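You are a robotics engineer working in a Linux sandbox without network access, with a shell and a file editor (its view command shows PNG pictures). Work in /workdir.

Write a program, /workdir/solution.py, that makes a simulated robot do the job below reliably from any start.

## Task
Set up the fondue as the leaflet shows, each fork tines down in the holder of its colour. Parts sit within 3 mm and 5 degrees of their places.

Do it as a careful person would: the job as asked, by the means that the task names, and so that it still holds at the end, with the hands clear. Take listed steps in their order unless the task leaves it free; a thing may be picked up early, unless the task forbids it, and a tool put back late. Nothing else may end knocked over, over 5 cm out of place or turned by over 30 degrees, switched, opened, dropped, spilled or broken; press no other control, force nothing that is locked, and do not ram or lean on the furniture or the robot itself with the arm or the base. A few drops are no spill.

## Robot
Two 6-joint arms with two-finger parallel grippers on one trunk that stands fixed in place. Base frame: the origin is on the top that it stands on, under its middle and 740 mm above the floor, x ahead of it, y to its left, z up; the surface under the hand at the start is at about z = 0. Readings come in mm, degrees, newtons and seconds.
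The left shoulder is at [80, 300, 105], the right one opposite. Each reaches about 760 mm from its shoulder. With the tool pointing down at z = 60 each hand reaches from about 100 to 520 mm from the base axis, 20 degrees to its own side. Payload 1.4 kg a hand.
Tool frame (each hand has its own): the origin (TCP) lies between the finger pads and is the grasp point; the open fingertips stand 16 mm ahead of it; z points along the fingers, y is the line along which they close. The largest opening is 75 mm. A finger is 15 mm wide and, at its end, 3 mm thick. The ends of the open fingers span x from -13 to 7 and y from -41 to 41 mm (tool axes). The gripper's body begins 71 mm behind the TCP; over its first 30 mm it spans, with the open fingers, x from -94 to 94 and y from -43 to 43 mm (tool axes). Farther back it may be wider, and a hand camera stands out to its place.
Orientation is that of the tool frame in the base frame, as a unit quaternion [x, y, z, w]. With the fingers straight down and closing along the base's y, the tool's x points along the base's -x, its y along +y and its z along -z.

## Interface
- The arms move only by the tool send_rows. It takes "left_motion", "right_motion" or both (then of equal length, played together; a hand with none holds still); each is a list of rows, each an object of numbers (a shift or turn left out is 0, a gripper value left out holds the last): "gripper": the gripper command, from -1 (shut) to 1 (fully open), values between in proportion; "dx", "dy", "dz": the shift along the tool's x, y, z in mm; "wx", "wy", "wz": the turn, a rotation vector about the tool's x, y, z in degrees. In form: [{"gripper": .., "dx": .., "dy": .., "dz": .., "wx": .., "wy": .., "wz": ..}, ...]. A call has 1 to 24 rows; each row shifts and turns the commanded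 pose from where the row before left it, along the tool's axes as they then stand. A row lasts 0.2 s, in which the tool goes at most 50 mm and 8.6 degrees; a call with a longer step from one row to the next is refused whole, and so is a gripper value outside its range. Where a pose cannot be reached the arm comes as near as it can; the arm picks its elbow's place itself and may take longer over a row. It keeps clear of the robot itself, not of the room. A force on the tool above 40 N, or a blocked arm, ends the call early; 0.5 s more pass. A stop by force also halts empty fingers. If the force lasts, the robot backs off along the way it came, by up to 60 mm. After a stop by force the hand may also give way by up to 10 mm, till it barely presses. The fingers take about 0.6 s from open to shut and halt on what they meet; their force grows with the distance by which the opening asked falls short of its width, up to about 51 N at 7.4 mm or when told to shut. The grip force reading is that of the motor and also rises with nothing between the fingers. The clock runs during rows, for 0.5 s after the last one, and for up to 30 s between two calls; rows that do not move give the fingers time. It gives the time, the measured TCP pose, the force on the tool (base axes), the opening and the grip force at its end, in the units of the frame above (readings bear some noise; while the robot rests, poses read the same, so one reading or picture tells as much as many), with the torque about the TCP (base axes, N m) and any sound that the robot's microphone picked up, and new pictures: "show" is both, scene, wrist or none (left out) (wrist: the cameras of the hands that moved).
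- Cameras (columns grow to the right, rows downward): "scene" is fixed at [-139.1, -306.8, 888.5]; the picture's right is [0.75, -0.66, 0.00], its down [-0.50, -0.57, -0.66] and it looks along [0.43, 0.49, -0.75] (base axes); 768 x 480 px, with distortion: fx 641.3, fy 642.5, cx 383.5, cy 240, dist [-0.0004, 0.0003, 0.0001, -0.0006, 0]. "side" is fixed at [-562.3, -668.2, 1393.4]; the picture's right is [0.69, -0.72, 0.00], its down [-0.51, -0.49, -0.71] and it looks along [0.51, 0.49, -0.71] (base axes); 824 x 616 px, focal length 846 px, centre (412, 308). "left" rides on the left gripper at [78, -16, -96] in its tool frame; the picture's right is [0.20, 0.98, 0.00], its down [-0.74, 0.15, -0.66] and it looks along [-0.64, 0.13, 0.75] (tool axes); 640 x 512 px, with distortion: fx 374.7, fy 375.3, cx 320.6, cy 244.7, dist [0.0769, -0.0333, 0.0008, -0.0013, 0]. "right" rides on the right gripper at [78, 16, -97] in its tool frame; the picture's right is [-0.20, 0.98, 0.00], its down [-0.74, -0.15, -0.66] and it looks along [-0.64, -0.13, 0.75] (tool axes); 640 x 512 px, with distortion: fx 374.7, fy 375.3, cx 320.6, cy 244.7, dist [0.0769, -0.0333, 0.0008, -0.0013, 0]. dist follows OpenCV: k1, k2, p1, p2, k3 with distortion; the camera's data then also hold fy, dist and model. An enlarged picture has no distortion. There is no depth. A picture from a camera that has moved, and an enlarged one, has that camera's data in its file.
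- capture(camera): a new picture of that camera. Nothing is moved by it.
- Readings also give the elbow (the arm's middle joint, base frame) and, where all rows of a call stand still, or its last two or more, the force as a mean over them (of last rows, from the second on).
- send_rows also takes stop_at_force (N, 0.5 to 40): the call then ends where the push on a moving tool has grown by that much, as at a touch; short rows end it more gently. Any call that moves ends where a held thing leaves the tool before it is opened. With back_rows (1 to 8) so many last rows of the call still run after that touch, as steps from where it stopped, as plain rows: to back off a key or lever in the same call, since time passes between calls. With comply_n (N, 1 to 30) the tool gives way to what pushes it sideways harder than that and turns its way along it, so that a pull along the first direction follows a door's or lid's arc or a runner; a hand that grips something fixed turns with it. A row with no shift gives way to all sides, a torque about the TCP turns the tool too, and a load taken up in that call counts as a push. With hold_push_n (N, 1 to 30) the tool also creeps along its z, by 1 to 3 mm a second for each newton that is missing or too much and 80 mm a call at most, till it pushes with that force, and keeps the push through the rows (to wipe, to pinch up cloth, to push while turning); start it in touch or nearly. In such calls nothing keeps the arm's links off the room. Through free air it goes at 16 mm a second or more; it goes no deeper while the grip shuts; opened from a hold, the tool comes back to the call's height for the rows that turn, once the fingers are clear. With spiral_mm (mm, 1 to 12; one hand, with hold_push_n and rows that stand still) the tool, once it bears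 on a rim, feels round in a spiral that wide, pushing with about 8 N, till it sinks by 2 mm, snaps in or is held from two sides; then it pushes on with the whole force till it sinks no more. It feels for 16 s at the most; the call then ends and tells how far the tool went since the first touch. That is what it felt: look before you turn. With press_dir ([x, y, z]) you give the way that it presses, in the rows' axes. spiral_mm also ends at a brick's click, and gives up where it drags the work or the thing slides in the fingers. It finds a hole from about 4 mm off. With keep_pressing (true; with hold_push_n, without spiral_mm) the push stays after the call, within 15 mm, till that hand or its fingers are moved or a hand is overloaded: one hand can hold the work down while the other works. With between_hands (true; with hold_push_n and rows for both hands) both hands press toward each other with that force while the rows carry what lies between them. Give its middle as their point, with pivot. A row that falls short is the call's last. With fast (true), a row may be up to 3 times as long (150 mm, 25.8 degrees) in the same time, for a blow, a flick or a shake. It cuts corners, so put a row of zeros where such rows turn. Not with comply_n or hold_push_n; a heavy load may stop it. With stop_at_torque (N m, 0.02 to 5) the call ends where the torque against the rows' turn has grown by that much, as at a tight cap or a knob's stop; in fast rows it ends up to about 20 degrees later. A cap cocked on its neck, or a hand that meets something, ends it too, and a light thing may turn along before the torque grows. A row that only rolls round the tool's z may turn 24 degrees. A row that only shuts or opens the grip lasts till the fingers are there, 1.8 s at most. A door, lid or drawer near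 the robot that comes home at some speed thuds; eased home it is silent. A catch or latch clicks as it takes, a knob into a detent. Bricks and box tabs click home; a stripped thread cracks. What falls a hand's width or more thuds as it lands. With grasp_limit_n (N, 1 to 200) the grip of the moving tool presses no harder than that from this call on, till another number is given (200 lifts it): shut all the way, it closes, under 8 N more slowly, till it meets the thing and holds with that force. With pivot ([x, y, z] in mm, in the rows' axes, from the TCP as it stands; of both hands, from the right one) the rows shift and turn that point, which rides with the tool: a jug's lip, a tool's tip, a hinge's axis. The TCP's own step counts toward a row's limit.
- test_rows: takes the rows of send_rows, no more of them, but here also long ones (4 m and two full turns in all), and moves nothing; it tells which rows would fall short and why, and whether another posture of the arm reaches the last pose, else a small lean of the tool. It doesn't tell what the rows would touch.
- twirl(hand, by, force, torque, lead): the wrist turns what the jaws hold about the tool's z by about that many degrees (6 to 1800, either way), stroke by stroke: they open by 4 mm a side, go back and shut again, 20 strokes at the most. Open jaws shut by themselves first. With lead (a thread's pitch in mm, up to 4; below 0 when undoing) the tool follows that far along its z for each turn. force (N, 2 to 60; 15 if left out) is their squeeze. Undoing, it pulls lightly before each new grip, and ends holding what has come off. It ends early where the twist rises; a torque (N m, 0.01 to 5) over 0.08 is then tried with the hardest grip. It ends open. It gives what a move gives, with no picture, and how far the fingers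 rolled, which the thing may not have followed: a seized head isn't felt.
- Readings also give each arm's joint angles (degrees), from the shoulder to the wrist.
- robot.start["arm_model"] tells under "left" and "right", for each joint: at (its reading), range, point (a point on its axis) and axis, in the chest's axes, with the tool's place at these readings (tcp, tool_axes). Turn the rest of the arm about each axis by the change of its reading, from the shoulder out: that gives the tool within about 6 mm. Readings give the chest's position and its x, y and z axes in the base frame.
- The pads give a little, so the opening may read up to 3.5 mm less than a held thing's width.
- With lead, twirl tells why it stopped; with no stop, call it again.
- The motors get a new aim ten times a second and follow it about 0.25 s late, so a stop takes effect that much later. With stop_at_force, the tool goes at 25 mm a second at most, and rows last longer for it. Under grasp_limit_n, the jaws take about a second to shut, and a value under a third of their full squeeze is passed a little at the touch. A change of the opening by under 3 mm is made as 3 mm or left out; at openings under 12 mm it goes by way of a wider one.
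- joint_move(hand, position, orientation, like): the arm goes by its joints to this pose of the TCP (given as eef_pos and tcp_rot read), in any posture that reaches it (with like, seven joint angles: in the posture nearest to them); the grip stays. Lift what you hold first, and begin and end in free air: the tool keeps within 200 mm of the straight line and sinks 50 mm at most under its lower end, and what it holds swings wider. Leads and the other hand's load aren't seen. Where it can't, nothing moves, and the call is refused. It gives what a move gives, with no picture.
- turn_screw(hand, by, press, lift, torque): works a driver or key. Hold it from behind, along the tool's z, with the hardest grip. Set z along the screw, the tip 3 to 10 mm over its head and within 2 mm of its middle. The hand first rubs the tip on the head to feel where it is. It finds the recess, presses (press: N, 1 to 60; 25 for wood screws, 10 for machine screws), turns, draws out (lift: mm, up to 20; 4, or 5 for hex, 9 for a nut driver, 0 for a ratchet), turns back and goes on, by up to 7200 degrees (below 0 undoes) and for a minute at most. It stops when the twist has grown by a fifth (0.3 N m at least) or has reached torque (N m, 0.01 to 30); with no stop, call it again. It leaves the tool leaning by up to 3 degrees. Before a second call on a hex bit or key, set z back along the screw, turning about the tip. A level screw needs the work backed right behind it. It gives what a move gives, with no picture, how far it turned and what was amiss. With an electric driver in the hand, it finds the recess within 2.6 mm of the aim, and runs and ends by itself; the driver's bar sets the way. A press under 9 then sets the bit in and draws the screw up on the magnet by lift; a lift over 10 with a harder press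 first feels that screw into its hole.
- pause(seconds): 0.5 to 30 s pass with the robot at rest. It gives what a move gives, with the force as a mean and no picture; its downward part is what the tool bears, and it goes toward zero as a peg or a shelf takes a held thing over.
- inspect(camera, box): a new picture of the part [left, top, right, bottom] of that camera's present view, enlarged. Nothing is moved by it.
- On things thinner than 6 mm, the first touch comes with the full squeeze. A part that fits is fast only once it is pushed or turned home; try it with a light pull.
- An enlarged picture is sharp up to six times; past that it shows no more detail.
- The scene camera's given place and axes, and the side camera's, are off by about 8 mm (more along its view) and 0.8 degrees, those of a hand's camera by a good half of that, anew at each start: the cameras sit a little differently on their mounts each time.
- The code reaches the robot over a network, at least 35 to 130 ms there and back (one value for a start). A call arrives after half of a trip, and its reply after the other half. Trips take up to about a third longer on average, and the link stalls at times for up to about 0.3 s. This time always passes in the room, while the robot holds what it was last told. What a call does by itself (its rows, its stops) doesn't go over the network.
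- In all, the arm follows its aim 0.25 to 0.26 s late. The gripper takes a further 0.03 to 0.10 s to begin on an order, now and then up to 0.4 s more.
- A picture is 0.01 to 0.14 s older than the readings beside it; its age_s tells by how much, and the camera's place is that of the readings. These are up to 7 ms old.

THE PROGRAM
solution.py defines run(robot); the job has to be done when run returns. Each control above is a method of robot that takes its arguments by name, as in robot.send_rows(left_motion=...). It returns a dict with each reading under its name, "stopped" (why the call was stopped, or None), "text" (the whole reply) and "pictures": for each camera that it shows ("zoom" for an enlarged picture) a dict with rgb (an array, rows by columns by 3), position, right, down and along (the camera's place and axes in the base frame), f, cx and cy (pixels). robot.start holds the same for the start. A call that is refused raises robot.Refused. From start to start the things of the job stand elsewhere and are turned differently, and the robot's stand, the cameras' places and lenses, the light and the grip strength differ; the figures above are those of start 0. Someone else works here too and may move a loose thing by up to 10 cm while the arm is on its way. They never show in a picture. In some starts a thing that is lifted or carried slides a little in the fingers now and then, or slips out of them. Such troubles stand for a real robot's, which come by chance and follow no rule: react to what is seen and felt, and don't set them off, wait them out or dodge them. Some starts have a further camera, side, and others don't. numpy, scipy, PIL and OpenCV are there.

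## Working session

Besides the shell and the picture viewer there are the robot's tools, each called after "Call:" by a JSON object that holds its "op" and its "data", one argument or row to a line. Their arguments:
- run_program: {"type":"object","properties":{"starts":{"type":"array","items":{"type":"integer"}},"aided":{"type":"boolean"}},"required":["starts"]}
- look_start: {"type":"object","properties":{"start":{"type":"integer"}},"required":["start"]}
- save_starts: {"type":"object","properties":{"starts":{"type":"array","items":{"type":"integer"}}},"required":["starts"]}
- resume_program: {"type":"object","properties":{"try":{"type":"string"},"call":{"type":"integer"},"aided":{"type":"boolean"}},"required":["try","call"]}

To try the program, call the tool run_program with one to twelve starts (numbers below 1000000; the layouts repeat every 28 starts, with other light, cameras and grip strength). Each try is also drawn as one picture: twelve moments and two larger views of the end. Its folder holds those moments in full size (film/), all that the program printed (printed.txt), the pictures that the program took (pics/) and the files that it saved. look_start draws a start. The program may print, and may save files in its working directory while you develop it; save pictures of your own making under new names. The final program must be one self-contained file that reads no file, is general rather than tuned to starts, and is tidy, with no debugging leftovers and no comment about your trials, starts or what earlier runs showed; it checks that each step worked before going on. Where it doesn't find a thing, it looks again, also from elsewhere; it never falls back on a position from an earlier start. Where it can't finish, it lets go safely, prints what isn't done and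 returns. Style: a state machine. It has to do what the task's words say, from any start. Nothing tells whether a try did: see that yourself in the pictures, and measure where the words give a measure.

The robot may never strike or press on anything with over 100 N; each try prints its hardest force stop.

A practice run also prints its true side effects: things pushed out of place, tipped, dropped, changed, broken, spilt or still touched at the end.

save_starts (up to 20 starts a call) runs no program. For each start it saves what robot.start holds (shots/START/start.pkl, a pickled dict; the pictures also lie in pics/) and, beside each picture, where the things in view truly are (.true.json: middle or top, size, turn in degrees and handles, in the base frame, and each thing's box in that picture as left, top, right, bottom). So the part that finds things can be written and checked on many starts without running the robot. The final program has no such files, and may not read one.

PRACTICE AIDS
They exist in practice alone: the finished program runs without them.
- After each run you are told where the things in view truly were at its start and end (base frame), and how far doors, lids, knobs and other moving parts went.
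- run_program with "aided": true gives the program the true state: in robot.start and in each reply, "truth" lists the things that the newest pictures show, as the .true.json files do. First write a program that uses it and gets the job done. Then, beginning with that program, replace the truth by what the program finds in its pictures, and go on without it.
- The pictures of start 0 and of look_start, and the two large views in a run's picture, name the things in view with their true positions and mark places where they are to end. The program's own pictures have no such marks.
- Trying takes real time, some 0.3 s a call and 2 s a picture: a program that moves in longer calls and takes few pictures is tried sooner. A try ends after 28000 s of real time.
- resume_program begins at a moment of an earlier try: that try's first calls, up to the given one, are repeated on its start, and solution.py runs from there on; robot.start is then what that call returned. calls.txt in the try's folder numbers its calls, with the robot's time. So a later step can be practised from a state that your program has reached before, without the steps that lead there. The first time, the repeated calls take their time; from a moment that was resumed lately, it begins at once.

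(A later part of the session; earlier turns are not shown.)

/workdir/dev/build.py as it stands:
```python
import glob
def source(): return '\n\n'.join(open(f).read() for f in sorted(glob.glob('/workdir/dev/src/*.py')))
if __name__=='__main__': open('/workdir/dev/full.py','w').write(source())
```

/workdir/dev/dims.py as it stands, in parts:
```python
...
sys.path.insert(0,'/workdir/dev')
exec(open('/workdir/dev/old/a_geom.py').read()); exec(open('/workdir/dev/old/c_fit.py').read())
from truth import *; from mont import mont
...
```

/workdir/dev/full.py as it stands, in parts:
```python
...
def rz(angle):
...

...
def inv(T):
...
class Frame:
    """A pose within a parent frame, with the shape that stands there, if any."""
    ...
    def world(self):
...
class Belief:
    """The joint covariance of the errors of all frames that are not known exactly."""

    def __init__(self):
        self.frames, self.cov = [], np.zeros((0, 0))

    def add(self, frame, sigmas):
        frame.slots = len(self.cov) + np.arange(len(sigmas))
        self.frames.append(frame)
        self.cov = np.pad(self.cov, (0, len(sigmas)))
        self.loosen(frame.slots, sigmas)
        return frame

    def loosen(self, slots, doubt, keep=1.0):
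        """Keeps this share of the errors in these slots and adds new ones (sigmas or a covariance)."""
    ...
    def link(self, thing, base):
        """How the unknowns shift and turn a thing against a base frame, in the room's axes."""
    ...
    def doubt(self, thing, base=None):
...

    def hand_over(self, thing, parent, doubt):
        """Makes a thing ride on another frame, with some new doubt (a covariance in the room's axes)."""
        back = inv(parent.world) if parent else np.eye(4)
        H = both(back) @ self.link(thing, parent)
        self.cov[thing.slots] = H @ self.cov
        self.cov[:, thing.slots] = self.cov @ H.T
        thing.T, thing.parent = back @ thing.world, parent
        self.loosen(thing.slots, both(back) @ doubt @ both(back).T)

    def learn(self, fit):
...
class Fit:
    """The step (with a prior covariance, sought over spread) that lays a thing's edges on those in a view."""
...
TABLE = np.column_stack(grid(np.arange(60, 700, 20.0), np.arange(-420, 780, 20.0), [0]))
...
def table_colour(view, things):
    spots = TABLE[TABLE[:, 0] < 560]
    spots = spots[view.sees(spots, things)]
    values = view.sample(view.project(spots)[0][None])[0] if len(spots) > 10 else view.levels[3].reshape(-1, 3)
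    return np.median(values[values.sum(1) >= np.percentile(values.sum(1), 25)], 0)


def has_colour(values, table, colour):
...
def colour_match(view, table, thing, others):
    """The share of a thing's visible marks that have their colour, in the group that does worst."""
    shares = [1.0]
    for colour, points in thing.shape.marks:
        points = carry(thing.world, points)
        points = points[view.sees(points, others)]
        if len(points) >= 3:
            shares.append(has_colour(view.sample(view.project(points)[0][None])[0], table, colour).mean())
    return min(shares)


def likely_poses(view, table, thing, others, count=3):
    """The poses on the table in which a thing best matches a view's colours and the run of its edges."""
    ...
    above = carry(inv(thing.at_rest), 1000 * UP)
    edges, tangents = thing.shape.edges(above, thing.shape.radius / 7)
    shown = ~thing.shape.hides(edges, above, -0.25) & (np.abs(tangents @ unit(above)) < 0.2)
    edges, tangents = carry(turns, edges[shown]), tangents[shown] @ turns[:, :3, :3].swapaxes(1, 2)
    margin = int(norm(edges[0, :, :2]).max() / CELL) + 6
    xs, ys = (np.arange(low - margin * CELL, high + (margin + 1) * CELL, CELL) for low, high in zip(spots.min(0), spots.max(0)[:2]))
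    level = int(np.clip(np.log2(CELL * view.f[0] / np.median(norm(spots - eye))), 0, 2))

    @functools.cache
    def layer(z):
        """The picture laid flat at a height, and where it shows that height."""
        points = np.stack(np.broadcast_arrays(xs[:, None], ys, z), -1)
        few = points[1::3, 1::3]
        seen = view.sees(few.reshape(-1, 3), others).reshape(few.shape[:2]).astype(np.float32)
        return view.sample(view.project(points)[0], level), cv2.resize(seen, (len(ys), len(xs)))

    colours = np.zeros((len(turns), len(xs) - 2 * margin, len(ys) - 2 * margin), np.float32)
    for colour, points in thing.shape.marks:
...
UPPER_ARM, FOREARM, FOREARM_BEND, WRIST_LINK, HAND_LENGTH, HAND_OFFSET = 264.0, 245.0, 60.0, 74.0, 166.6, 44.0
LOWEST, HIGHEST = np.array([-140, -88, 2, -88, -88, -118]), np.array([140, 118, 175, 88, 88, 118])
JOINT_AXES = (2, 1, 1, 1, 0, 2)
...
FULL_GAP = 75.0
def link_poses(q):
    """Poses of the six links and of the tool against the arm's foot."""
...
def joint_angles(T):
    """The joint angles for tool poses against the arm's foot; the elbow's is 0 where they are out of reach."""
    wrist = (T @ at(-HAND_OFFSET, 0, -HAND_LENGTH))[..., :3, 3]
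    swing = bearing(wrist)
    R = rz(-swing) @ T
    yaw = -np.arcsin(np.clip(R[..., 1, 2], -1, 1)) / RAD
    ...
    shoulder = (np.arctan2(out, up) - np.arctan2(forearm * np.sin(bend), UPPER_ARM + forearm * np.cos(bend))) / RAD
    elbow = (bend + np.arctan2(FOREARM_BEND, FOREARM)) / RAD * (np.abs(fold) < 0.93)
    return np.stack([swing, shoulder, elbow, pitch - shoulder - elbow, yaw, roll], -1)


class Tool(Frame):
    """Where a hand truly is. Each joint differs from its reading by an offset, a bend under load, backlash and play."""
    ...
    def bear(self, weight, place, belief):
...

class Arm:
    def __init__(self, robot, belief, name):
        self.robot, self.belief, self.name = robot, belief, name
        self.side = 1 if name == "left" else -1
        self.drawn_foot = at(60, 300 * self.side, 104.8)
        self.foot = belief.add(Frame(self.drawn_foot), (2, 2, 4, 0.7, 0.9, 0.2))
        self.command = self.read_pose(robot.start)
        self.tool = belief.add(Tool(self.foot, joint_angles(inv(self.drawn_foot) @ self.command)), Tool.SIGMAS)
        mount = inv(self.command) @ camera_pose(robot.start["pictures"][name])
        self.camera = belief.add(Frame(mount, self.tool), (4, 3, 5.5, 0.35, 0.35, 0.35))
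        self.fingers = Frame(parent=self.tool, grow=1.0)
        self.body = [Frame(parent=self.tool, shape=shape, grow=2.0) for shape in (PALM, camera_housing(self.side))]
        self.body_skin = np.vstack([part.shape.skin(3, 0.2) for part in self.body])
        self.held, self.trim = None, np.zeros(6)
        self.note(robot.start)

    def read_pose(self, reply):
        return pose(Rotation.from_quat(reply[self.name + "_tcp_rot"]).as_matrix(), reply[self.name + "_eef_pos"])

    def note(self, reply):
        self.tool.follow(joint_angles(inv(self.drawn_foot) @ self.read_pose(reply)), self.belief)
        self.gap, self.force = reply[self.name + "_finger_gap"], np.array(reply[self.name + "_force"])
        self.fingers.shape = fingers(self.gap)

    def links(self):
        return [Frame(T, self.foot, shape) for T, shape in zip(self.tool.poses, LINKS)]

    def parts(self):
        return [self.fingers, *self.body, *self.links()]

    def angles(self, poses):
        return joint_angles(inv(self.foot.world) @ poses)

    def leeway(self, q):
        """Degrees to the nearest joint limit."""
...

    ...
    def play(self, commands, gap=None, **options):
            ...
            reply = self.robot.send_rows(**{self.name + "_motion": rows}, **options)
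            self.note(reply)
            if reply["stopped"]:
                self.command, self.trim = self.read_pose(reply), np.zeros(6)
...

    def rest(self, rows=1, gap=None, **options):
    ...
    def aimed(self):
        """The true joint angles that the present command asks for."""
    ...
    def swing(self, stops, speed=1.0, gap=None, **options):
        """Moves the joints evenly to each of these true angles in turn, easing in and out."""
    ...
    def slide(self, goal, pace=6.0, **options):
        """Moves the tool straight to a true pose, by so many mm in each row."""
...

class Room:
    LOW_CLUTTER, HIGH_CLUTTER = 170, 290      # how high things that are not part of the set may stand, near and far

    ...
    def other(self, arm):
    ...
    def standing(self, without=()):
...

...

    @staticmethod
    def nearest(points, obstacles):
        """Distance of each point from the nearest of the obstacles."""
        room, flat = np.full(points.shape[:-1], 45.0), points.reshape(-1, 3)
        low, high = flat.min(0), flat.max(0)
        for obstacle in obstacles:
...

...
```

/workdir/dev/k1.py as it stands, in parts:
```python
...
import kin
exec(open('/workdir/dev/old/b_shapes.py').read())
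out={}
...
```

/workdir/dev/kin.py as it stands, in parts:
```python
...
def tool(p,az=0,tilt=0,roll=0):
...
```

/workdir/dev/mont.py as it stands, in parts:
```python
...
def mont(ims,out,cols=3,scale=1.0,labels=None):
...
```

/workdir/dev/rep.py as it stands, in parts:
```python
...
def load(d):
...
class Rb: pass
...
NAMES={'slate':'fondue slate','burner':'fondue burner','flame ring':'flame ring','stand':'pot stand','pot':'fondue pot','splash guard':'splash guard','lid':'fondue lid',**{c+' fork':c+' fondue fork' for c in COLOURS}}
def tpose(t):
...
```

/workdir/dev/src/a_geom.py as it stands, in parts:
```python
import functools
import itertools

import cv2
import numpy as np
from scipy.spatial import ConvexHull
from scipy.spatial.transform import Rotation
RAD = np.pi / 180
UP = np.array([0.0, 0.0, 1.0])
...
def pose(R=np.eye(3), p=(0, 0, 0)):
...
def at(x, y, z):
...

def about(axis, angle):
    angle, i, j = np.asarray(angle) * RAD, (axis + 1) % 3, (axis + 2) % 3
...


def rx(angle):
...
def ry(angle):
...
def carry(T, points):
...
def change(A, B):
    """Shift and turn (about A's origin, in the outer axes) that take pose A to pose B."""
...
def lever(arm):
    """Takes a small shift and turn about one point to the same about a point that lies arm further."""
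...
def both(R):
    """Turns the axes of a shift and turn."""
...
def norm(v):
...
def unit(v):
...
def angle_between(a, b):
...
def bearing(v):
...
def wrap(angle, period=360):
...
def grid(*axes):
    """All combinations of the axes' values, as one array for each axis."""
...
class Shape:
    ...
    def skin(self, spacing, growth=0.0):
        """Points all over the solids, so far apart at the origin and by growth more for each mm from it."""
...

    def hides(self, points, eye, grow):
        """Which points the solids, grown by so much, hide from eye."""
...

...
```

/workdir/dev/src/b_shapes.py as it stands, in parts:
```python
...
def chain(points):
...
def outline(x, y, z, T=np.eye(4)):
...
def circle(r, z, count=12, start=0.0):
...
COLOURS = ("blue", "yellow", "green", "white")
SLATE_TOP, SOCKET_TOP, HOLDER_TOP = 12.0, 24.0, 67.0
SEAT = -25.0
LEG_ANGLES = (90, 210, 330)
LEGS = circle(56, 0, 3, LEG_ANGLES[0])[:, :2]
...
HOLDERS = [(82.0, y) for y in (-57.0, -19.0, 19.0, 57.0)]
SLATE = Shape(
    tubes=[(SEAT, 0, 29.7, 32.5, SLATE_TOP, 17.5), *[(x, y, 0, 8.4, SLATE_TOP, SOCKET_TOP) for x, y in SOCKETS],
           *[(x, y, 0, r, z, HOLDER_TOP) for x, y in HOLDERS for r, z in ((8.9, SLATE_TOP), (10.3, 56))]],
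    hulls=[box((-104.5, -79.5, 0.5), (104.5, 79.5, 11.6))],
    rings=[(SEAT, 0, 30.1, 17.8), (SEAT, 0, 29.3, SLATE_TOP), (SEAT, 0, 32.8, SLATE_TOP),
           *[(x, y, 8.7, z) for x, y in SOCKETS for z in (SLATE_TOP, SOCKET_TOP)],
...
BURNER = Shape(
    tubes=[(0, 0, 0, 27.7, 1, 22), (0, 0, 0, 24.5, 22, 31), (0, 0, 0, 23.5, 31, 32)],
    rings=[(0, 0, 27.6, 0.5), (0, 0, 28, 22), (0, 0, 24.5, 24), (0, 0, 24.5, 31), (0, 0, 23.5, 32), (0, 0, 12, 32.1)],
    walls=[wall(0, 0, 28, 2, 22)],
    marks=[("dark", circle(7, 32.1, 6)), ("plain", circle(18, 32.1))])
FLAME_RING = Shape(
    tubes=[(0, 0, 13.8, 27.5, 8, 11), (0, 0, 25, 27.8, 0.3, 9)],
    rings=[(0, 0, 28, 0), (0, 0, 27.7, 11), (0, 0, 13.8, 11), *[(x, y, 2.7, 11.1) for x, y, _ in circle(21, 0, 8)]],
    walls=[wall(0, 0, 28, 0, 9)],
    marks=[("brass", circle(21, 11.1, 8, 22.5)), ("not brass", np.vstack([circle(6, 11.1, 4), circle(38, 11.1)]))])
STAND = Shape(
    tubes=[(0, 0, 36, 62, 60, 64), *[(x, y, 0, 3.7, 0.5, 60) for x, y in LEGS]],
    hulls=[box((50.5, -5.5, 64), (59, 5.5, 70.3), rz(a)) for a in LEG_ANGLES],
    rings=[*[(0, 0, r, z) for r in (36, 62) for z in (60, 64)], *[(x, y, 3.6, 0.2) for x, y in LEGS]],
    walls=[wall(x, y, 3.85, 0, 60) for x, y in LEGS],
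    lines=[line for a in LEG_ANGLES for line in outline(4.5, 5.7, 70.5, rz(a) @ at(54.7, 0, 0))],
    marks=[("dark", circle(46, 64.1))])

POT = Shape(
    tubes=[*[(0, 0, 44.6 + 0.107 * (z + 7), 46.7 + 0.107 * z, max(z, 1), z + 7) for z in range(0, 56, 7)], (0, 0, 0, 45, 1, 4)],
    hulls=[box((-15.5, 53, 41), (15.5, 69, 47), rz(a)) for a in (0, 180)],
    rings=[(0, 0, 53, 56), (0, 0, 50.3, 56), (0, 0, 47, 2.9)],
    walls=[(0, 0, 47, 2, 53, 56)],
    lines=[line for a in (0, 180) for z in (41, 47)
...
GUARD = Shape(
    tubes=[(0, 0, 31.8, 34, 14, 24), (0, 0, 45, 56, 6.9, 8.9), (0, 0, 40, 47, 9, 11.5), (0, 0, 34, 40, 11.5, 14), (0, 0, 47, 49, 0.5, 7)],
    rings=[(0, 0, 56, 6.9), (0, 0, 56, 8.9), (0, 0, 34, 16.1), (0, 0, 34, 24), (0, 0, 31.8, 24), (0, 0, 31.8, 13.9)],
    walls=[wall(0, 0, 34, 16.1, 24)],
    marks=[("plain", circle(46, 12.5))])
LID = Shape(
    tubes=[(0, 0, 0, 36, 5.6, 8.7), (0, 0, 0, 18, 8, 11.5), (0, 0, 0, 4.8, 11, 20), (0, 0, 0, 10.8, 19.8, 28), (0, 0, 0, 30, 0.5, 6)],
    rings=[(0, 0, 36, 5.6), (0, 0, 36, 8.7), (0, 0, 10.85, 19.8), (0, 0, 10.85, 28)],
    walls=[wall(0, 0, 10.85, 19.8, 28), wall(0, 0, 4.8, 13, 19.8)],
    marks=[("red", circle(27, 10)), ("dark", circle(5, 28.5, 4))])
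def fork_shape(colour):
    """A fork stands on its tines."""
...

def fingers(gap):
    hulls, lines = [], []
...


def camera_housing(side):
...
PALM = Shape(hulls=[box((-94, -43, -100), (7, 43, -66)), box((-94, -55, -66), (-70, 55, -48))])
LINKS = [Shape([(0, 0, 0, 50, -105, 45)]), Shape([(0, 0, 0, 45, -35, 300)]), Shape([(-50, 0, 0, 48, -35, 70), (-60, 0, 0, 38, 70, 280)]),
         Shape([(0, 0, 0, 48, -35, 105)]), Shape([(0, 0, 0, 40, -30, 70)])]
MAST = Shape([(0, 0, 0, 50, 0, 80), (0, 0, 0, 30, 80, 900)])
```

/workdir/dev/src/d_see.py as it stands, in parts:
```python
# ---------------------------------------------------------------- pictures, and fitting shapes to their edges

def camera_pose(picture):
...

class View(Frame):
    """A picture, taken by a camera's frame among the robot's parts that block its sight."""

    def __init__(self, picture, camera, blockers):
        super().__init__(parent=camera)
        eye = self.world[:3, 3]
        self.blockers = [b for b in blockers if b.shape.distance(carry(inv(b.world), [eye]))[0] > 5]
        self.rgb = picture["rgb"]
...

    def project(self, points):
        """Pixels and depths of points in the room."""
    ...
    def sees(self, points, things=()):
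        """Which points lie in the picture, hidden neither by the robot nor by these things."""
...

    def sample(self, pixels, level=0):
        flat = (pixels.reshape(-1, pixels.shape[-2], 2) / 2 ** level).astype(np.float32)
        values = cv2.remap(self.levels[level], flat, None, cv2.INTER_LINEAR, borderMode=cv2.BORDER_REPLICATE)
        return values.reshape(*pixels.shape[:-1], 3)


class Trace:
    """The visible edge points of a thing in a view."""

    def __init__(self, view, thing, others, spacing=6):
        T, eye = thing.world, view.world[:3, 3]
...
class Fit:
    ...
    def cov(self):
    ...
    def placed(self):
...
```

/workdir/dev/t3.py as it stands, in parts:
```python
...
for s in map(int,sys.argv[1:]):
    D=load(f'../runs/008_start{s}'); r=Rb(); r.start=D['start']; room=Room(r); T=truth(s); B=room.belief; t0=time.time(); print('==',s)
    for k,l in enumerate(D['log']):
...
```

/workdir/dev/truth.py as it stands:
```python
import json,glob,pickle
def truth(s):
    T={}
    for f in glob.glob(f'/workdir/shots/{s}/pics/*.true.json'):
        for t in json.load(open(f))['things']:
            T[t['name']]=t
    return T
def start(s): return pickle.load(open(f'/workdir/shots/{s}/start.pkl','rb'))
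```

```bash
cd /workdir/dev; cat > t4.py <<'E'
from rep import *
import sys
ims=[]
for s in map(int,sys.argv[1:]):
    D=load(f'../runs/008_start{s}'); r=Rb(); r.start=D['start']; room=Room(r); T=truth(s); B=room.belief; t0=time.time(); print('==',s)
    for k,l in enumerate(D['log']):
        arm=room.arms[l['arm']=='right']; arm.note(l['reply'])
        if l['tag']=='gap':
            if arm.gap>60:
                v=View(l['pic'],arm.camera,[]); f=Fit(v,arm.fingers,[],B.doubt(arm.fingers,v),starts=60); B.learn(f)
            continue
        v=View(l['pic'],arm.camera,arm.parts()+room.other(arm).parts()); line=''
        tab=table_colour(v,room.standing())
        for t in [room.slate,*room.stack[::-1]]:
            for P in likely_poses(v,tab,t,room.standing([t])):
                tr=carry(tpose(T[NAMES[t.name]]),t.shape.middle)
                if norm((P[:2,3]-tr[:2]))>50: continue
                if t.known:
                    pr=B.doubt(t,v); f=Fit(v,t,room.standing([t]),pr); sh=f.share
                    old=t.T; t.T=P@rz(wrap(bearing(old[:3,0])-bearing(P[:3,0]))); g=Fit(v,t,room.standing([t]),pr+np.diag([900,900,25,4,4,25]),(4,4,4,3,3,4)); d=change(old,g.placed.world); t.T=old
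                    print(k,arm.name[0],t.name[:5],'%.2f %.2f/%d'%(sh,g.share,g.count),np.sqrt(np.diag(pr)).round(1),d.round(1),'chi %.1f'%(d@np.linalg.inv(pr+g.cov)@d))
                    if sh>.7: B.learn(f)
                else:
                    t.T=P; B.loosen(t.slots,t.FOUND,0); f=Fit(v,t,room.standing(),B.doubt(t,v),(4,4,4,3,3,4))
                    if f.share>.75: B.learn(f); t.known=True; print(k,arm.name[0],'found',t.name,f.step.round(1))
                break
    for a in room.arms: print(a.tool.values[:6],a.tool.values[6:12])
E
python t4.py 1 20
```

```text
== 1
6 r found lid [ -3.7  11.3 -16.9  -1.8  -1.1   1.3]
6 r found splash guard [-0.6 -0.7 -0.1  0.1  0.1  0.1]
7 l found slate [-4.2 -7.1 15.4  1.8 -2.9 -0.4]
7 l found pot [ 0.1 -1.8 -0.7  0.   0.2  5.6]
7 l found stand [-2.1  5.3 -0.3 -0.   0.  -6.5]
7 l found flame ring [ 4.3  3.9 -0.1 -0.  -0.  21.3]
7 l found burner [-0.7 -3.2  0.1 -0.   0.  -0. ]
8 l lid 0.21 0.97/36 [16.3  9.   4.1  1.   0.9 18.6] [  5.2 -28.4  -0.3   0.1   0.2   0.1] chi 10.2
9 l slate 0.95 0.95/300 [7.3 8.9 5.5 1.2 1.2 0.6] [-6.5 26.7  7.6  3.5 -0.9  1.3] chi 15.5
9 l stand 0.83 0.82/170 [2.5 2.2 1.9 0.4 0.4 1. ] [ 0.2  2.9 -3.2  0.7 -0.1  0.3] chi 5.2
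9 l flame 0.95 0.95/101 [1.1 1.4 0.9 0.3 0.3 3.4] [-0.5  1.2 -2.7  0.1  0.1  0.8] chi 2.4
9 l burne 0.99 0.98/94 [ 0.8  1.2  1.1  0.3  0.3 20. ] [-0.  -0.5  0.9  0.3  0.2 -0. ] chi 0.3
10 r slate 0.95 0.95/228 [16.  11.5  8.3  1.   0.8  1.8] [12.4 16.5  4.3  0.5  0.3  1.6] chi 8.3
10 r lid 1.00 1.00/65 [ 4.   4.9  2.   0.4  0.4 18.5] [ -3.1 -11.3  -1.4  -0.6   0.2   0. ] chi 7.7
11 l flame 0.97 0.97/118 [3.8 2.9 3.3 0.7 0.6 1.2] [-3.5  2.1 -3.7 -0.4  0.6  0.3] chi 2.1
11 l burne 0.95 0.97/88 [ 0.6  0.8  1.2  0.3  0.4 20. ] [-0.1 -0.9  1.3  0.1  0.2 -0. ] chi 0.5
12 l splas 0.93 0.92/161 [ 3.1  2.8  3.   0.4  0.4 20. ] [ 4.4 -2.9  3.1 -0.2 -0.5 -0. ] chi 3.9
12 l pot 0.74 0.74/109 [2.6 1.7 1.4 0.4 0.3 1.5] [0.4 0.  2.7 0.3 0.2 0.9] chi 2.1
13 r splas 0.87 0.87/149 [ 4.3  3.5  3.5  0.5  0.5 19.7] [-5.8  5.3 -4.5  0.7  0.4  0. ] chi 4.5
13 r pot 0.83 0.85/89 [1.4 1.2 1.1 0.4 0.3 1.5] [-1.5 -3.7  1.1 -0.7 -0.5  2.2] chi 4.5
[ 0.19 -0.51  1.34  2.06 -0.79 -4.97] [0.   0.04 0.06 0.41 0.89 0.  ]
[ 0.18 -0.07 -0.16  1.64 -0.92 -0.66] [0.   0.04 0.04 0.4  0.7  0.  ]
== 20
6 r found lid [ -4.5   4.6 -10.8  -0.4  -0.2   1.3]
6 r found pot [-10.   -8.4  25.8   0.2  -3.2  -1.9]
7 r found slate [-7.2 -4.9 11.1  1.2 -0.5  1. ]
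9 r slate 0.94 0.95/193 [ 6.2  9.6 11.7  1.7  1.1  0.5] [-9.3  3.   0.2  0.7  0.8  0.2] chi 3.8
9 r found splash guard [-0.5 -0.3  0.3 -0.  -0.  -0. ]
9 r pot 0.88 0.93/128 [3.  3.1 1.1 0.3 0.4 0.6] [-0.3  3.6  4.5 -0.1  0.8 -0.3] chi 11.3
9 r found stand [ 1.6  2.1 -0.8 -0.1  0.1 -0.7]
9 r found flame ring [-0.2  2.6 -0.3 -0.  -0.  -2.2]
9 r found burner [-1.5  1.2  0.  -0.  -0.   0. ]
10 l slate 0.91 0.91/313 [21.1 17.4 14.9  2.4  3.1  2.5] [ 5.8  3.7 -4.5 -0.   1.8  0.4] chi 3.7
10 l flame 0.98 0.98/122 [1.3 2.  2.8 0.5 0.5 1.4] [ 0.1 -1.1 -4.9 -0.2 -0.3  0.1] chi 2.7
10 l burne 0.93 0.93/116 [ 0.7  0.9  1.   0.4  0.4 20. ] [ 1.   0.5 -1.5  0.1  0.2  0. ] chi 3.3
11 l lid 1.00 1.00/66 [ 6.5  6.6  5.3  1.   1.  19.9] [ 3.8  9.6 -6.6  0.7  0.5  0.4] chi 2.5
12 l slate 0.90 0.89/274 [1.9 2.4 1.1 0.4 0.4 0.2] [-1.2  0.1  0.7  1.   0.6  0.5] chi 7.7
12 l stand 0.88 0.88/194 [0.9 1.3 1.3 0.3 0.3 0.7] [ 1.5  2.4 -2.7  0.5 -0.3  0.5] chi 5.8
12 l burne 0.96 0.94/70 [ 0.5  0.5  0.7  0.3  0.3 20. ] [-0.3  0.4 -0.4  0.3 -0.1 -0. ] chi 0.7
13 r lid 0.97 0.96/77 [ 1.9  2.9  1.3  0.4  0.3 19.6] [-4.3  6.1 -3.9  0.1 -0.  -0.1] chi 9.3
13 r flame 0.75 0.71/101 [2.  1.3 1.7 0.3 0.3 0.7] [ 3.  -5.5 -2.5 -0.3 -0.2  0.1] chi 9.2
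13 r burne 0.88 0.90/68 [ 0.7  0.9  0.8  0.2  0.3 20. ] [-0.   0.7 -0.2 -0.2 -0.3  0. ] chi 0.3
14 l flame 1.00 1.00/130 [2.6 2.8 1.6 0.8 0.6 0.7] [-3.1 -0.5 -1.3  0.7  0.4  0.2] chi 1.9
[-1.59 -0.49 -0.4  -0.34  0.04 -0.05] [0.   0.03 0.04 0.3  0.97 0.  ]
[-1.39  0.25  0.81  3.47 -0.5   1.38] [0.   0.05 0.06 0.51 0.97 0.  ]
```

```bash
cd /workdir/dev
python - <<'E'
import pickle,numpy as np
D=pickle.load(open('/workdir/runs/006_start0/log.pkl','rb'))
print(type(D),len(D))
L=D if isinstance(D,list) else D['log']
for i,l in enumerate(L):
    print(i,{k:(v if isinstance(v,(str,int,float)) else type(v).__name__) for k,v in l.items()} if isinstance(l,dict) else [type(x).__name__ if not isinstance(x,str) else x for x in l])
E
ls ../runs/006_start0/pics | head -80 | tr '\n' ' '
```

```text
<class 'list'> 23
0 {'name': 'fondue slate', 'el': 70, 'side': 'left', 'T': 'ndarray', 'q': 'ndarray', 'full': 'dict', 'zoom': 'dict'}
1 {'name': 'fondue slate', 'el': 50, 'side': 'left', 'T': 'ndarray', 'q': 'ndarray', 'full': 'dict', 'zoom': 'dict'}
2 {'name': 'fondue slate', 'el': 28, 'side': 'left', 'T': 'ndarray', 'q': 'ndarray', 'full': 'dict', 'zoom': 'dict'}
3 {'name': 'fondue burner', 'el': 70, 'side': 'left', 'T': 'ndarray', 'q': 'ndarray', 'full': 'dict', 'zoom': 'dict'}
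4 {'name': 'fondue burner', 'el': 50, 'side': 'left', 'T': 'ndarray', 'q': 'ndarray', 'full': 'dict', 'zoom': 'dict'}
5 {'name': 'flame ring', 'el': 70, 'side': 'left', 'T': 'ndarray', 'q': 'ndarray', 'full': 'dict', 'zoom': 'dict'}
6 {'name': 'flame ring', 'el': 50, 'side': 'left', 'T': 'ndarray', 'q': 'ndarray', 'full': 'dict', 'zoom': 'dict'}
7 {'name': 'flame ring', 'el': 28, 'side': 'left', 'T': 'ndarray', 'q': 'ndarray', 'full': 'dict', 'zoom': 'dict'}
8 {'name': 'pot stand', 'el': 70, 'side': 'left', 'T': 'ndarray', 'q': 'ndarray', 'full': 'dict', 'zoom': 'dict'}
9 {'name': 'pot stand', 'el': 50, 'side': 'left', 'T': 'ndarray', 'q': 'ndarray', 'full': 'dict', 'zoom': 'dict'}
10 {'name': 'pot stand', 'el': 28, 'side': 'left', 'T': 'ndarray', 'q': 'ndarray', 'full': 'dict', 'zoom': 'dict'}
11 {'name': 'fondue pot', 'el': 70, 'side': 'right', 'T': 'ndarray', 'q': 'ndarray', 'full': 'dict', 'zoom': 'dict'}
12 {'name': 'fondue pot', 'el': 50, 'side': 'right', 'T': 'ndarray', 'q': 'ndarray', 'full': 'dict', 'zoom': 'dict'}
13 {'name': 'fondue pot', 'el': 28, 'side': 'right', 'T': 'ndarray', 'q': 'ndarray', 'full': 'dict', 'zoom': 'dict'}
14 {'name': 'splash guard', 'el': 70, 'side': 'right', 'T': 'ndarray', 'q': 'ndarray', 'full': 'dict', 'zoom': 'dict'}
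15 {'name': 'splash guard', 'el': 50, 'side': 'right', 'T': 'ndarray', 'q': 'ndarray', 'full': 'dict', 'zoom': 'dict'}
16 {'name': 'splash guard', 'el': 28, 'side': 'right', 'T': 'ndarray', 'q': 'ndarray', 'full': 'dict', 'zoom': 'dict'}
17 {'name': 'fondue lid', 'el': 70, 'side': 'right', 'T': 'ndarray', 'q': 'ndarray', 'full': 'dict', 'zoom': 'dict'}
18 {'name': 'fondue lid', 'el': 50, 'side': 'right', 'T': 'ndarray', 'q': 'ndarray', 'full': 'dict', 'zoom': 'dict'}
19 {'name': 'fondue lid', 'el': 28, 'side': 'right', 'T': 'ndarray', 'q': 'ndarray', 'full': 'dict', 'zoom': 'dict'}
20 {'name': 'white fondue fork', 'el': 70, 'side': 'right', 'T': 'ndarray', 'q': 'ndarray', 'full': 'dict', 'zoom': 'dict'}
21 {'name': 'white fondue fork', 'el': 50, 'side': 'right', 'T': 'ndarray', 'q': 'ndarray', 'full': 'dict', 'zoom': 'dict'}
22 {'name': 'white fondue fork', 'el': 28, 'side': 'right', 'T': 'ndarray', 'q': 'ndarray', 'full': 'dict', 'zoom': 'dict'}
000_left.json 000_left.png 000_right.json 000_right.png 000_scene.json 000_scene.png 000_side.json 000_side.png 006_left.json 006_left.png 007_zoom.json 007_zoom.png 012_left.json 012_left.png 013_zoom.json 013_zoom.png 018_left.json 018_left.png 019_zoom.json 019_zoom.png 024_left.json 024_left.png 025_zoom.json 025_zoom.png 030_left.json 030_left.png 031_zoom.json 031_zoom.png 036_left.json 036_left.png 037_zoom.json 037_zoom.png 042_left.json 042_left.png 043_zoom.json 043_zoom.png 048_left.json 048_left.png 049_zoom.json 049_zoom.png 055_left.json 055_left.png 056_zoom.json 056_zoom.png 061_left.json 061_left.png 062_zoom.json 062_zoom.png 067_left.json 067_left.png 068_zoom.json 068_zoom.png 073_right.json 073_right.png 074_zoom.json 074_zoom.png 079_right.json 079_right.png 080_zoom.json 080_zoom.png 085_right.json 085_right.png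 086_zoom.json 086_zoom.png 091_right.json 091_right.png 092_zoom.json 092_zoom.png 097_right.json 097_right.png 098_zoom.json 098_zoom.png 103_right.json 103_right.png 104_zoom.json 104_zoom.png 109_right.json 109_right.png 110_zoom.json 110_zoom.png 
```

```bash
cd /workdir/dev; python - <<'E'
from mont import *
ims=[cv2.imread(f'/workdir/runs/006_start0/pics/{n}_zoom.png')[...,::-1] for n in ('128','134')] if False else None
import glob
fs=sorted(glob.glob('/workdir/runs/006_start0/pics/*_zoom.png')); print(fs[-4:],fs[:2])
ims=[cv2.imread(f)[...,::-1] for f in fs[-3:]+fs[:1]]; print([i.shape for i in ims])
mont(ims,'a',2,.8)
E
```

```text
['/workdir/runs/006_start0/pics/122_zoom.png', '/workdir/runs/006_start0/pics/128_zoom.png', '/workdir/runs/006_start0/pics/134_zoom.png', '/workdir/runs/006_start0/pics/139_zoom.png'] ['/workdir/runs/006_start0/pics/007_zoom.png', '/workdir/runs/006_start0/pics/013_zoom.png']
[(512, 640, 3), (512, 640, 3), (512, 640, 3), (512, 640, 3)]
```

View /workdir/view/a.png

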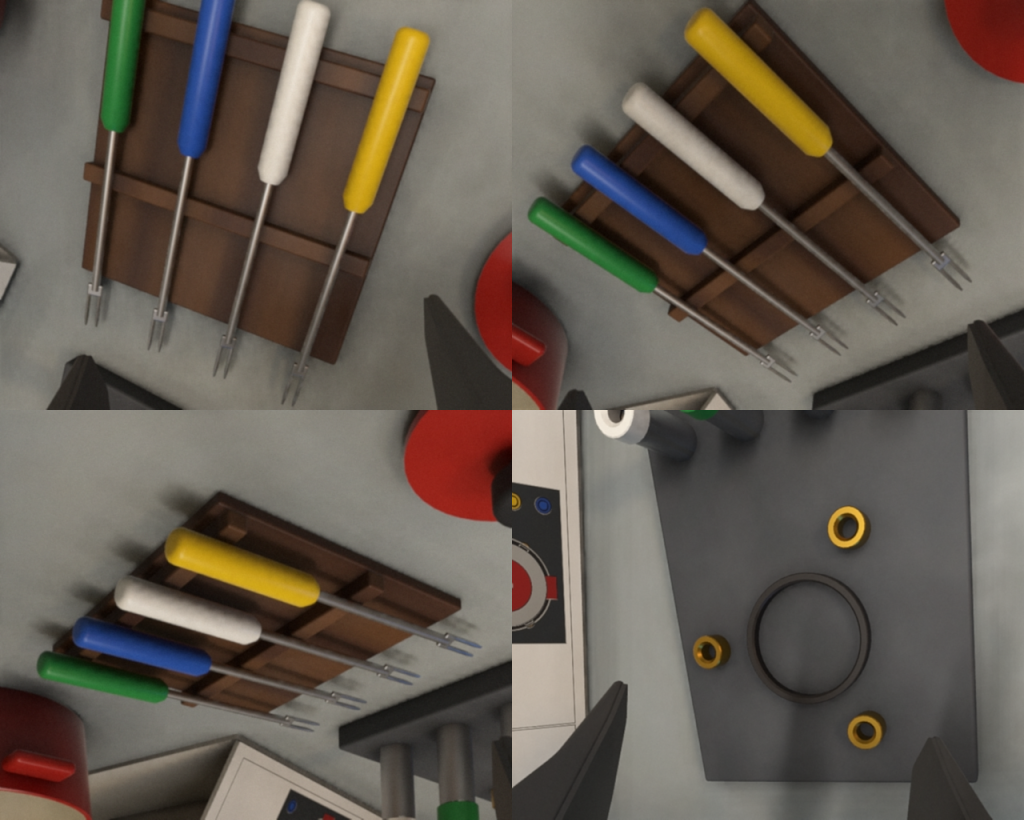

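```bash
cd /workdir/dev; python - <<'E'
from rep import *
ims=[]
for s in (5,):
    D=load(f'/workdir/runs/008_start{s}'); ims+=[l['pic']['rgb'] for l in D['log'] if l['tag']=='gap']
mont(ims,'a',3,.6)
E
```

```text
(no output)
```

View /workdir/view/a.png

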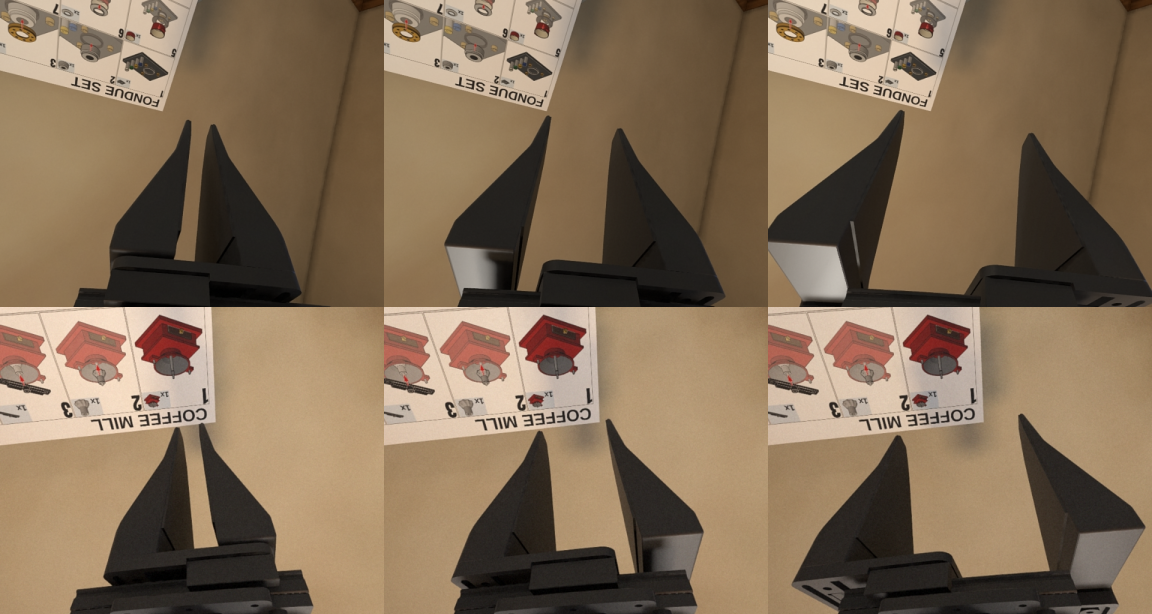

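```bash
cd /workdir/dev; cp -r src old/src_v1
python - <<'E'
p='/workdir/dev/src/'
def sub(f,a,b,n=1):
    s=open(p+f).read(); assert a in s,(f,a); open(p+f,'w').write(s.replace(a,b))
sub('a_geom.py','import functools\nimport itertools\n','import collections\nimport functools\nimport itertools\n')
sub('a_geom.py','''def about(axis''','''def up(height):
    return at(0, 0, height)


def about(axis''')
sub('b_shapes.py','def fingers(gap):','@functools.cache\ndef fingers(gap):')
sub('b_shapes.py','''    lines=[line for a in LEG_ANGLES for line in outline(4.5, 5.7, 70.5, rz(a) @ at(54.7, 0, 0))],
''','')
sub('b_shapes.py','rings=[*[(0, 0, r, z) for r in (36, 62) for z in (60, 64)], *[(x, y, 3.6, 0.2) for x, y in LEGS]],','rings=[*[(0, 0, r, z) for r in (36, 62) for z in (60, 64)], *[(x, y, 3.6, 0.2) for x, y in LEGS]],')
# belief
s=open(p+'c_belief.py').read(); a=s.index('    def hand_over')
s=s[:a]+'''    def hand_over(self, thing, parent):
        """Makes a thing ride on another frame."""
        back = inv(parent.world) if parent else np.eye(4)
        H = both(back) @ self.link(thing, parent)
        self.cov[thing.slots] = H @ self.cov
        self.cov[:, thing.slots] = self.cov @ H.T
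        thing.T, thing.parent = back @ thing.world, parent

    def measure(self, H, information, pull):
        gain = self.cov @ H.T @ np.linalg.inv(np.eye(6) + information @ H @ self.cov @ H.T)
        self.cov = self.cov - gain @ information @ H @ self.cov
        self.cov = (self.cov + self.cov.T) / 2
        step = gain @ pull
        for frame in self.frames:
            frame.correct(step[frame.slots])

    def learn(self, fit):
        size = np.repeat([norm(fit.step[:3]), norm(fit.step[3:])], 3)
        damping = np.linalg.inv(np.eye(6) + fit.information @ np.diag(self.MODEL_ERROR ** 2 + (0.03 * size) ** 2))
        self.measure(self.link(fit.thing, fit.view), damping @ fit.information, damping @ (fit.information + fit.firmness) @ fit.step)

    def level(self, thing, base, height):
        """Takes it as given that a thing stands upright at this height."""
        information = np.diag([0, 0, 10, 25, 25, 0])
        T = thing.world
        self.measure(self.link(thing, base), information, information @ np.r_[0, 0, height - T[2, 3], np.cross(T[:3, 2], UP) / RAD])
'''
s=s.replace('''not known exactly."""

''','''not known exactly."""

    MODEL_ERROR = np.array([0.15, 0.15, 0.15, 0.12, 0.12, 0.12])

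''')
open(p+'c_belief.py','w').write(s)
sub('d_see.py','''    def sample(self''','''    def shows(self, thing, others):
        """The share of a thing that lies in plain sight."""
        return self.sees(carry(thing.world, thing.shape.surface), others).mean()

    def sample(self''')
sub('a_geom.py','''    def hides(self''','''    @functools.cached_property
    def surface(self):
        return self.skin(min(9, self.radius / 7) if self.radius < 100 else 16)

    def hides(self''')
# arm
sub('f_arm.py','np.array([-140, -88, 2, -88, -88, -118])','np.array([-140, -88, 29, -88, -88, -118])')
sub('f_arm.py','np.abs(fold) < 0.93','np.abs(fold) < 0.98')
s=open(p+'f_arm.py').read(); a=s.index('class Arm:'); b=s.index('    def angles(self')
s=s[:a]+'''class Arm:
    def __init__(self, robot, belief, name, team):
        self.robot, self.belief, self.name, self.team = robot, belief, name, team
        self.side = 1 if name == "left" else -1
        self.drawn_foot = at(60, 300 * self.side, 104.8)
        self.foot = belief.add(Frame(self.drawn_foot), (2, 2, 4, 0.7, 0.9, 0.2))
        self.command = self.read_pose(robot.start)
        self.tool = belief.add(Tool(self.foot, joint_angles(inv(self.drawn_foot) @ self.command)), Tool.SIGMAS)
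        mount = inv(self.command) @ camera_pose(robot.start["pictures"][name])
        self.camera = belief.add(Frame(mount, self.tool), (4, 3, 5.5, 0.35, 0.35, 0.35))
        self.body = PALM, camera_housing(self.side)
        self.body_skin = np.vstack([shape.skin(3, 0.2) for shape in self.body])
        self.held, self.grip, self.trim = None, None, np.zeros(6)
        self.note(robot.start)

    def read_pose(self, reply):
        return pose(Rotation.from_quat(reply[self.name + "_tcp_rot"]).as_matrix(), reply[self.name + "_eef_pos"])

    def note(self, reply):
        self.tool.follow(joint_angles(inv(self.drawn_foot) @ self.read_pose(reply)), self.belief)
        self.gap = reply[self.name + "_finger_gap"]

    def distrust(self):
        """Opens the calibration to correction again."""
        self.belief.loosen(self.tool.slots[Tool.OFFSET], 0.15 * Tool.SIGMAS[Tool.OFFSET])

    def parts(self, q=None, gap=None):
        """The fingers, the hand's body and the links, as they stand now or at other joint angles."""
        poses = self.tool.poses if q is None else link_poses(q)
        return [Frame(poses[6], self.foot, fingers(round(gap or self.gap, 1)), 1.0),
                *[Frame(poses[6], self.foot, shape, 2.0) for shape in self.body],
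                *[Frame(T, self.foot, shape) for T, shape in zip(poses, LINKS)]]

'''+s[b:]
s=s.replace('''            self.note(reply)
''','''            for arm in self.team:
                arm.note(reply)
''')
s+='''
    def settle(self, goal, point, within, tries=4, **options):
        """Slides to a true pose and trims till a point that rides with the tool is within so many mm of its place."""
        for _ in range(tries):
            self.slide(goal, **options)
            error = change(self.tool.world @ at(*point), goal @ at(*point))
            if norm(error[:3]) < within and norm(error[3:]) < 0.5 + within:
                break
            step = lever(-goal[:3, :3] @ point) @ (error * (0.7, 0.7, 0.7, 0.5, 0.5, 0.5))
            self.trim = np.clip(self.trim + step, -self.MOST_TRIM, self.MOST_TRIM)
        return error
'''
s=s.replace('class Arm:\n','class Arm:\n    MOST_TRIM = np.array([7, 7, 7, 2.5, 2.5, 2.5])\n\n')
open(p+'f_arm.py','w').write(s)
E
cat > src/g_things.py <<'E'
# ---------------------------------------------------------------- the things, their seats and the ways to hold them

# A grip is the tool's pose in the thing's frame. The fingers come and go along out, and overlap the thing by depth.
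Grip = collections.namedtuple("Grip", "pose out depth width opening cost kind")
ROUND = 15          # the steps in which turns about a thing's own axis are tried
TURNS = np.arange(0, 360, ROUND)


def pinch(floor, tilt, contact=0):
    """The tool over a pinch along y: its fingertips reach down to floor and are centred so far above that."""
    return at(-contact * np.tan((21 - tilt) * RAD), 0, floor + 6 * abs(np.sin(tilt * RAD))) @ ry(180 - tilt) @ at(-1, 0, -16)


def upright_grips(shape, width, opening, floor, contact=0, offset=0, lean=0):
    """Grips from above, across the thing's middle or else on its wall, which lies offset from that and may lean."""
    return [Grip(rz(yaw) @ at(0, side * offset, floor) @ rx(-side * lean) @ pinch(0, tilt, contact), UP,
                 shape.high[2] - floor, width, opening, 0.06 * abs(tilt - 12), "top")
            for tilt in (-10, 0, 10, 20, 30, 40) for side in ((1, -1) if offset else (1,)) for yaw in TURNS]


def fork_grips():
    """Grips across the foot of a lying fork's handle (whose y points up), and along the handle from its end."""
    across = [Grip(up(104) @ rz(spin) @ rx(-90) @ rz(flip) @ pinch(-4.5, tilt), carry(rz(spin), (0, 1, 0)), 11, 12, 28,
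                   0.04 * (tilt + abs(spin)), kind)
              for flip, kind in ((-90, "offer"), (90, "across")) for tilt in (0, 15, 30) for spin in (-20, -10, 0, 10, 20)]
    along = [Grip(rz(yaw) @ pinch(122, tilt), UP, 35, 12, 34, 0.3 * (tilt - 12), "take") for tilt in (12, 16, 20, 26) for yaw in TURNS]
    return across + along


class Thing(Frame):
    """A part of the set. It looks the same again after a turn by period about its own axis."""

    at_rest = np.eye(4)
    FOUND = (30, 30, 0.3, 0.2, 0.2, 20)         # the doubt about a pose that comes from a search
    FALLEN = (30, 30, 12, 8, 8, 20)

    def __init__(self, name, shape, period, weight=0.0, grips=(), support=None, offset=None, depth=0.0):
        """Its seat lies at offset on its support, and it sinks into that by depth."""
        super().__init__(shape=shape)
        self.name, self.period, self.weight, self.grips = name, period, weight, grips
        self.support, self.offset, self.depth = support, offset, depth
        self.known, self.missing, self.fallen, self.placed = False, True, False, False
        self.table_turns = np.arange(0, period, 4) if period > ROUND else np.zeros(1)


class Fork(Thing):
    at_rest = up(17) @ rx(87) @ up(-120)
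    on_table = up(6) @ rx(88) @ up(-120)
    FOUND = (30, 30, 4, 1.5, 1.5, 20)

    def __init__(self, colour, slate):
        super().__init__(colour + " fork", fork_shape(colour), ROUND, 0.2, fork_grips(), slate, None, HOLDER_TOP - HOLDER_FLOOR)
        self.table_turns = np.arange(0, 360, 4)

    def correct(self, step):
        super().correct(step)
        if self.parent is None:
            self.T = self.T @ rz(bearing(self.T[2, :2]) - 90)


def fondue_set():
    """The slate, the stack in the leaflet's order, and the forks."""
    slate = Thing("slate", SLATE, 360)
    burner = Thing("burner", BURNER, ROUND, 1.5, upright_grips(BURNER, 56, 75, 9), slate, (SEAT, 0, SLATE_TOP), 6)
    ring = Thing("flame ring", FLAME_RING, 45, 0.5, upright_grips(FLAME_RING, 56, 75, 2.5), burner, (0, 0, 24), 8)
    stand = Thing("stand", STAND, 120, 2, upright_grips(STAND, 26, 46, 52, 10, 49), slate, (SEAT, 0, SLATE_TOP), 12)
    pot = Thing("pot", POT, 180, 4, upright_grips(POT, 5, 26, 36, 19, 49.3, 6.4), stand, (0, 0, 64), 7)
    guard = Thing("splash guard", GUARD, ROUND, 1, upright_grips(GUARD, 68, 75, 17), pot, (0, 0, 49.1), 7)
    lid = Thing("lid", LID, ROUND, 0.7, upright_grips(LID, 22, 44, 14), guard, (0, 0, 18.4), 6)
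    return slate, [burner, ring, stand, pot, guard, lid], [Fork(colour, slate) for colour in COLOURS]
E
rm src/g_room.py
cat > src/h_room.py <<'E'
# ---------------------------------------------------------------- the room: clearance, routes and places to look from

class Setback(Exception):
    """A step did not work out."""


class Room:
    LOW_CLUTTER, HIGH_CLUTTER = 170, 290      # how high things that are not part of the set may stand, near and far

    def __init__(self, robot):
        self.belief, self.arms = Belief(), []
        self.arms += [Arm(robot, self.belief, name, self.arms) for name in ("left", "right")]
        self.slate, self.stack, self.forks = fondue_set()
        self.things = [self.belief.add(thing, np.ones(6)) for thing in (self.slate, *self.stack, *self.forks)]
        self.mast = Frame(shape=MAST)
        self.ground = np.zeros((0, 2))
        self.finger_skin = fingers(0).skin(3, 0.2)
        self.link_skins = [shape.skin(40) for shape in LINKS]
        self.random = np.random.default_rng(0)

    def other(self, arm):
        return self.arms[arm is self.arms[0]]

    def standing(self, without=()):
        return [thing for thing in self.things if thing.known and thing not in without]

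    def obstacles(self, arm):
        return [*self.standing([arm.held]), self.mast, *self.other(arm).parts()]

    def claim(self, thing):
        """Adds a thing's place to the ground over which the hands may work low."""
        self.ground = np.vstack([self.ground, carry(thing.world, thing.shape.surface)[:, :2]])
        self.ground = self.ground[ConvexHull(self.ground).vertices]

    def clutter(self, arm, points):
        """The height up to which something unknown may stand under each point."""
        shoulder, xy = arm.foot.world[:2, 3], points[..., :2]
        height = np.clip(self.LOW_CLUTTER + 1.4 * (norm(xy - shoulder) - 330), self.LOW_CLUTTER, self.HIGH_CLUTTER)
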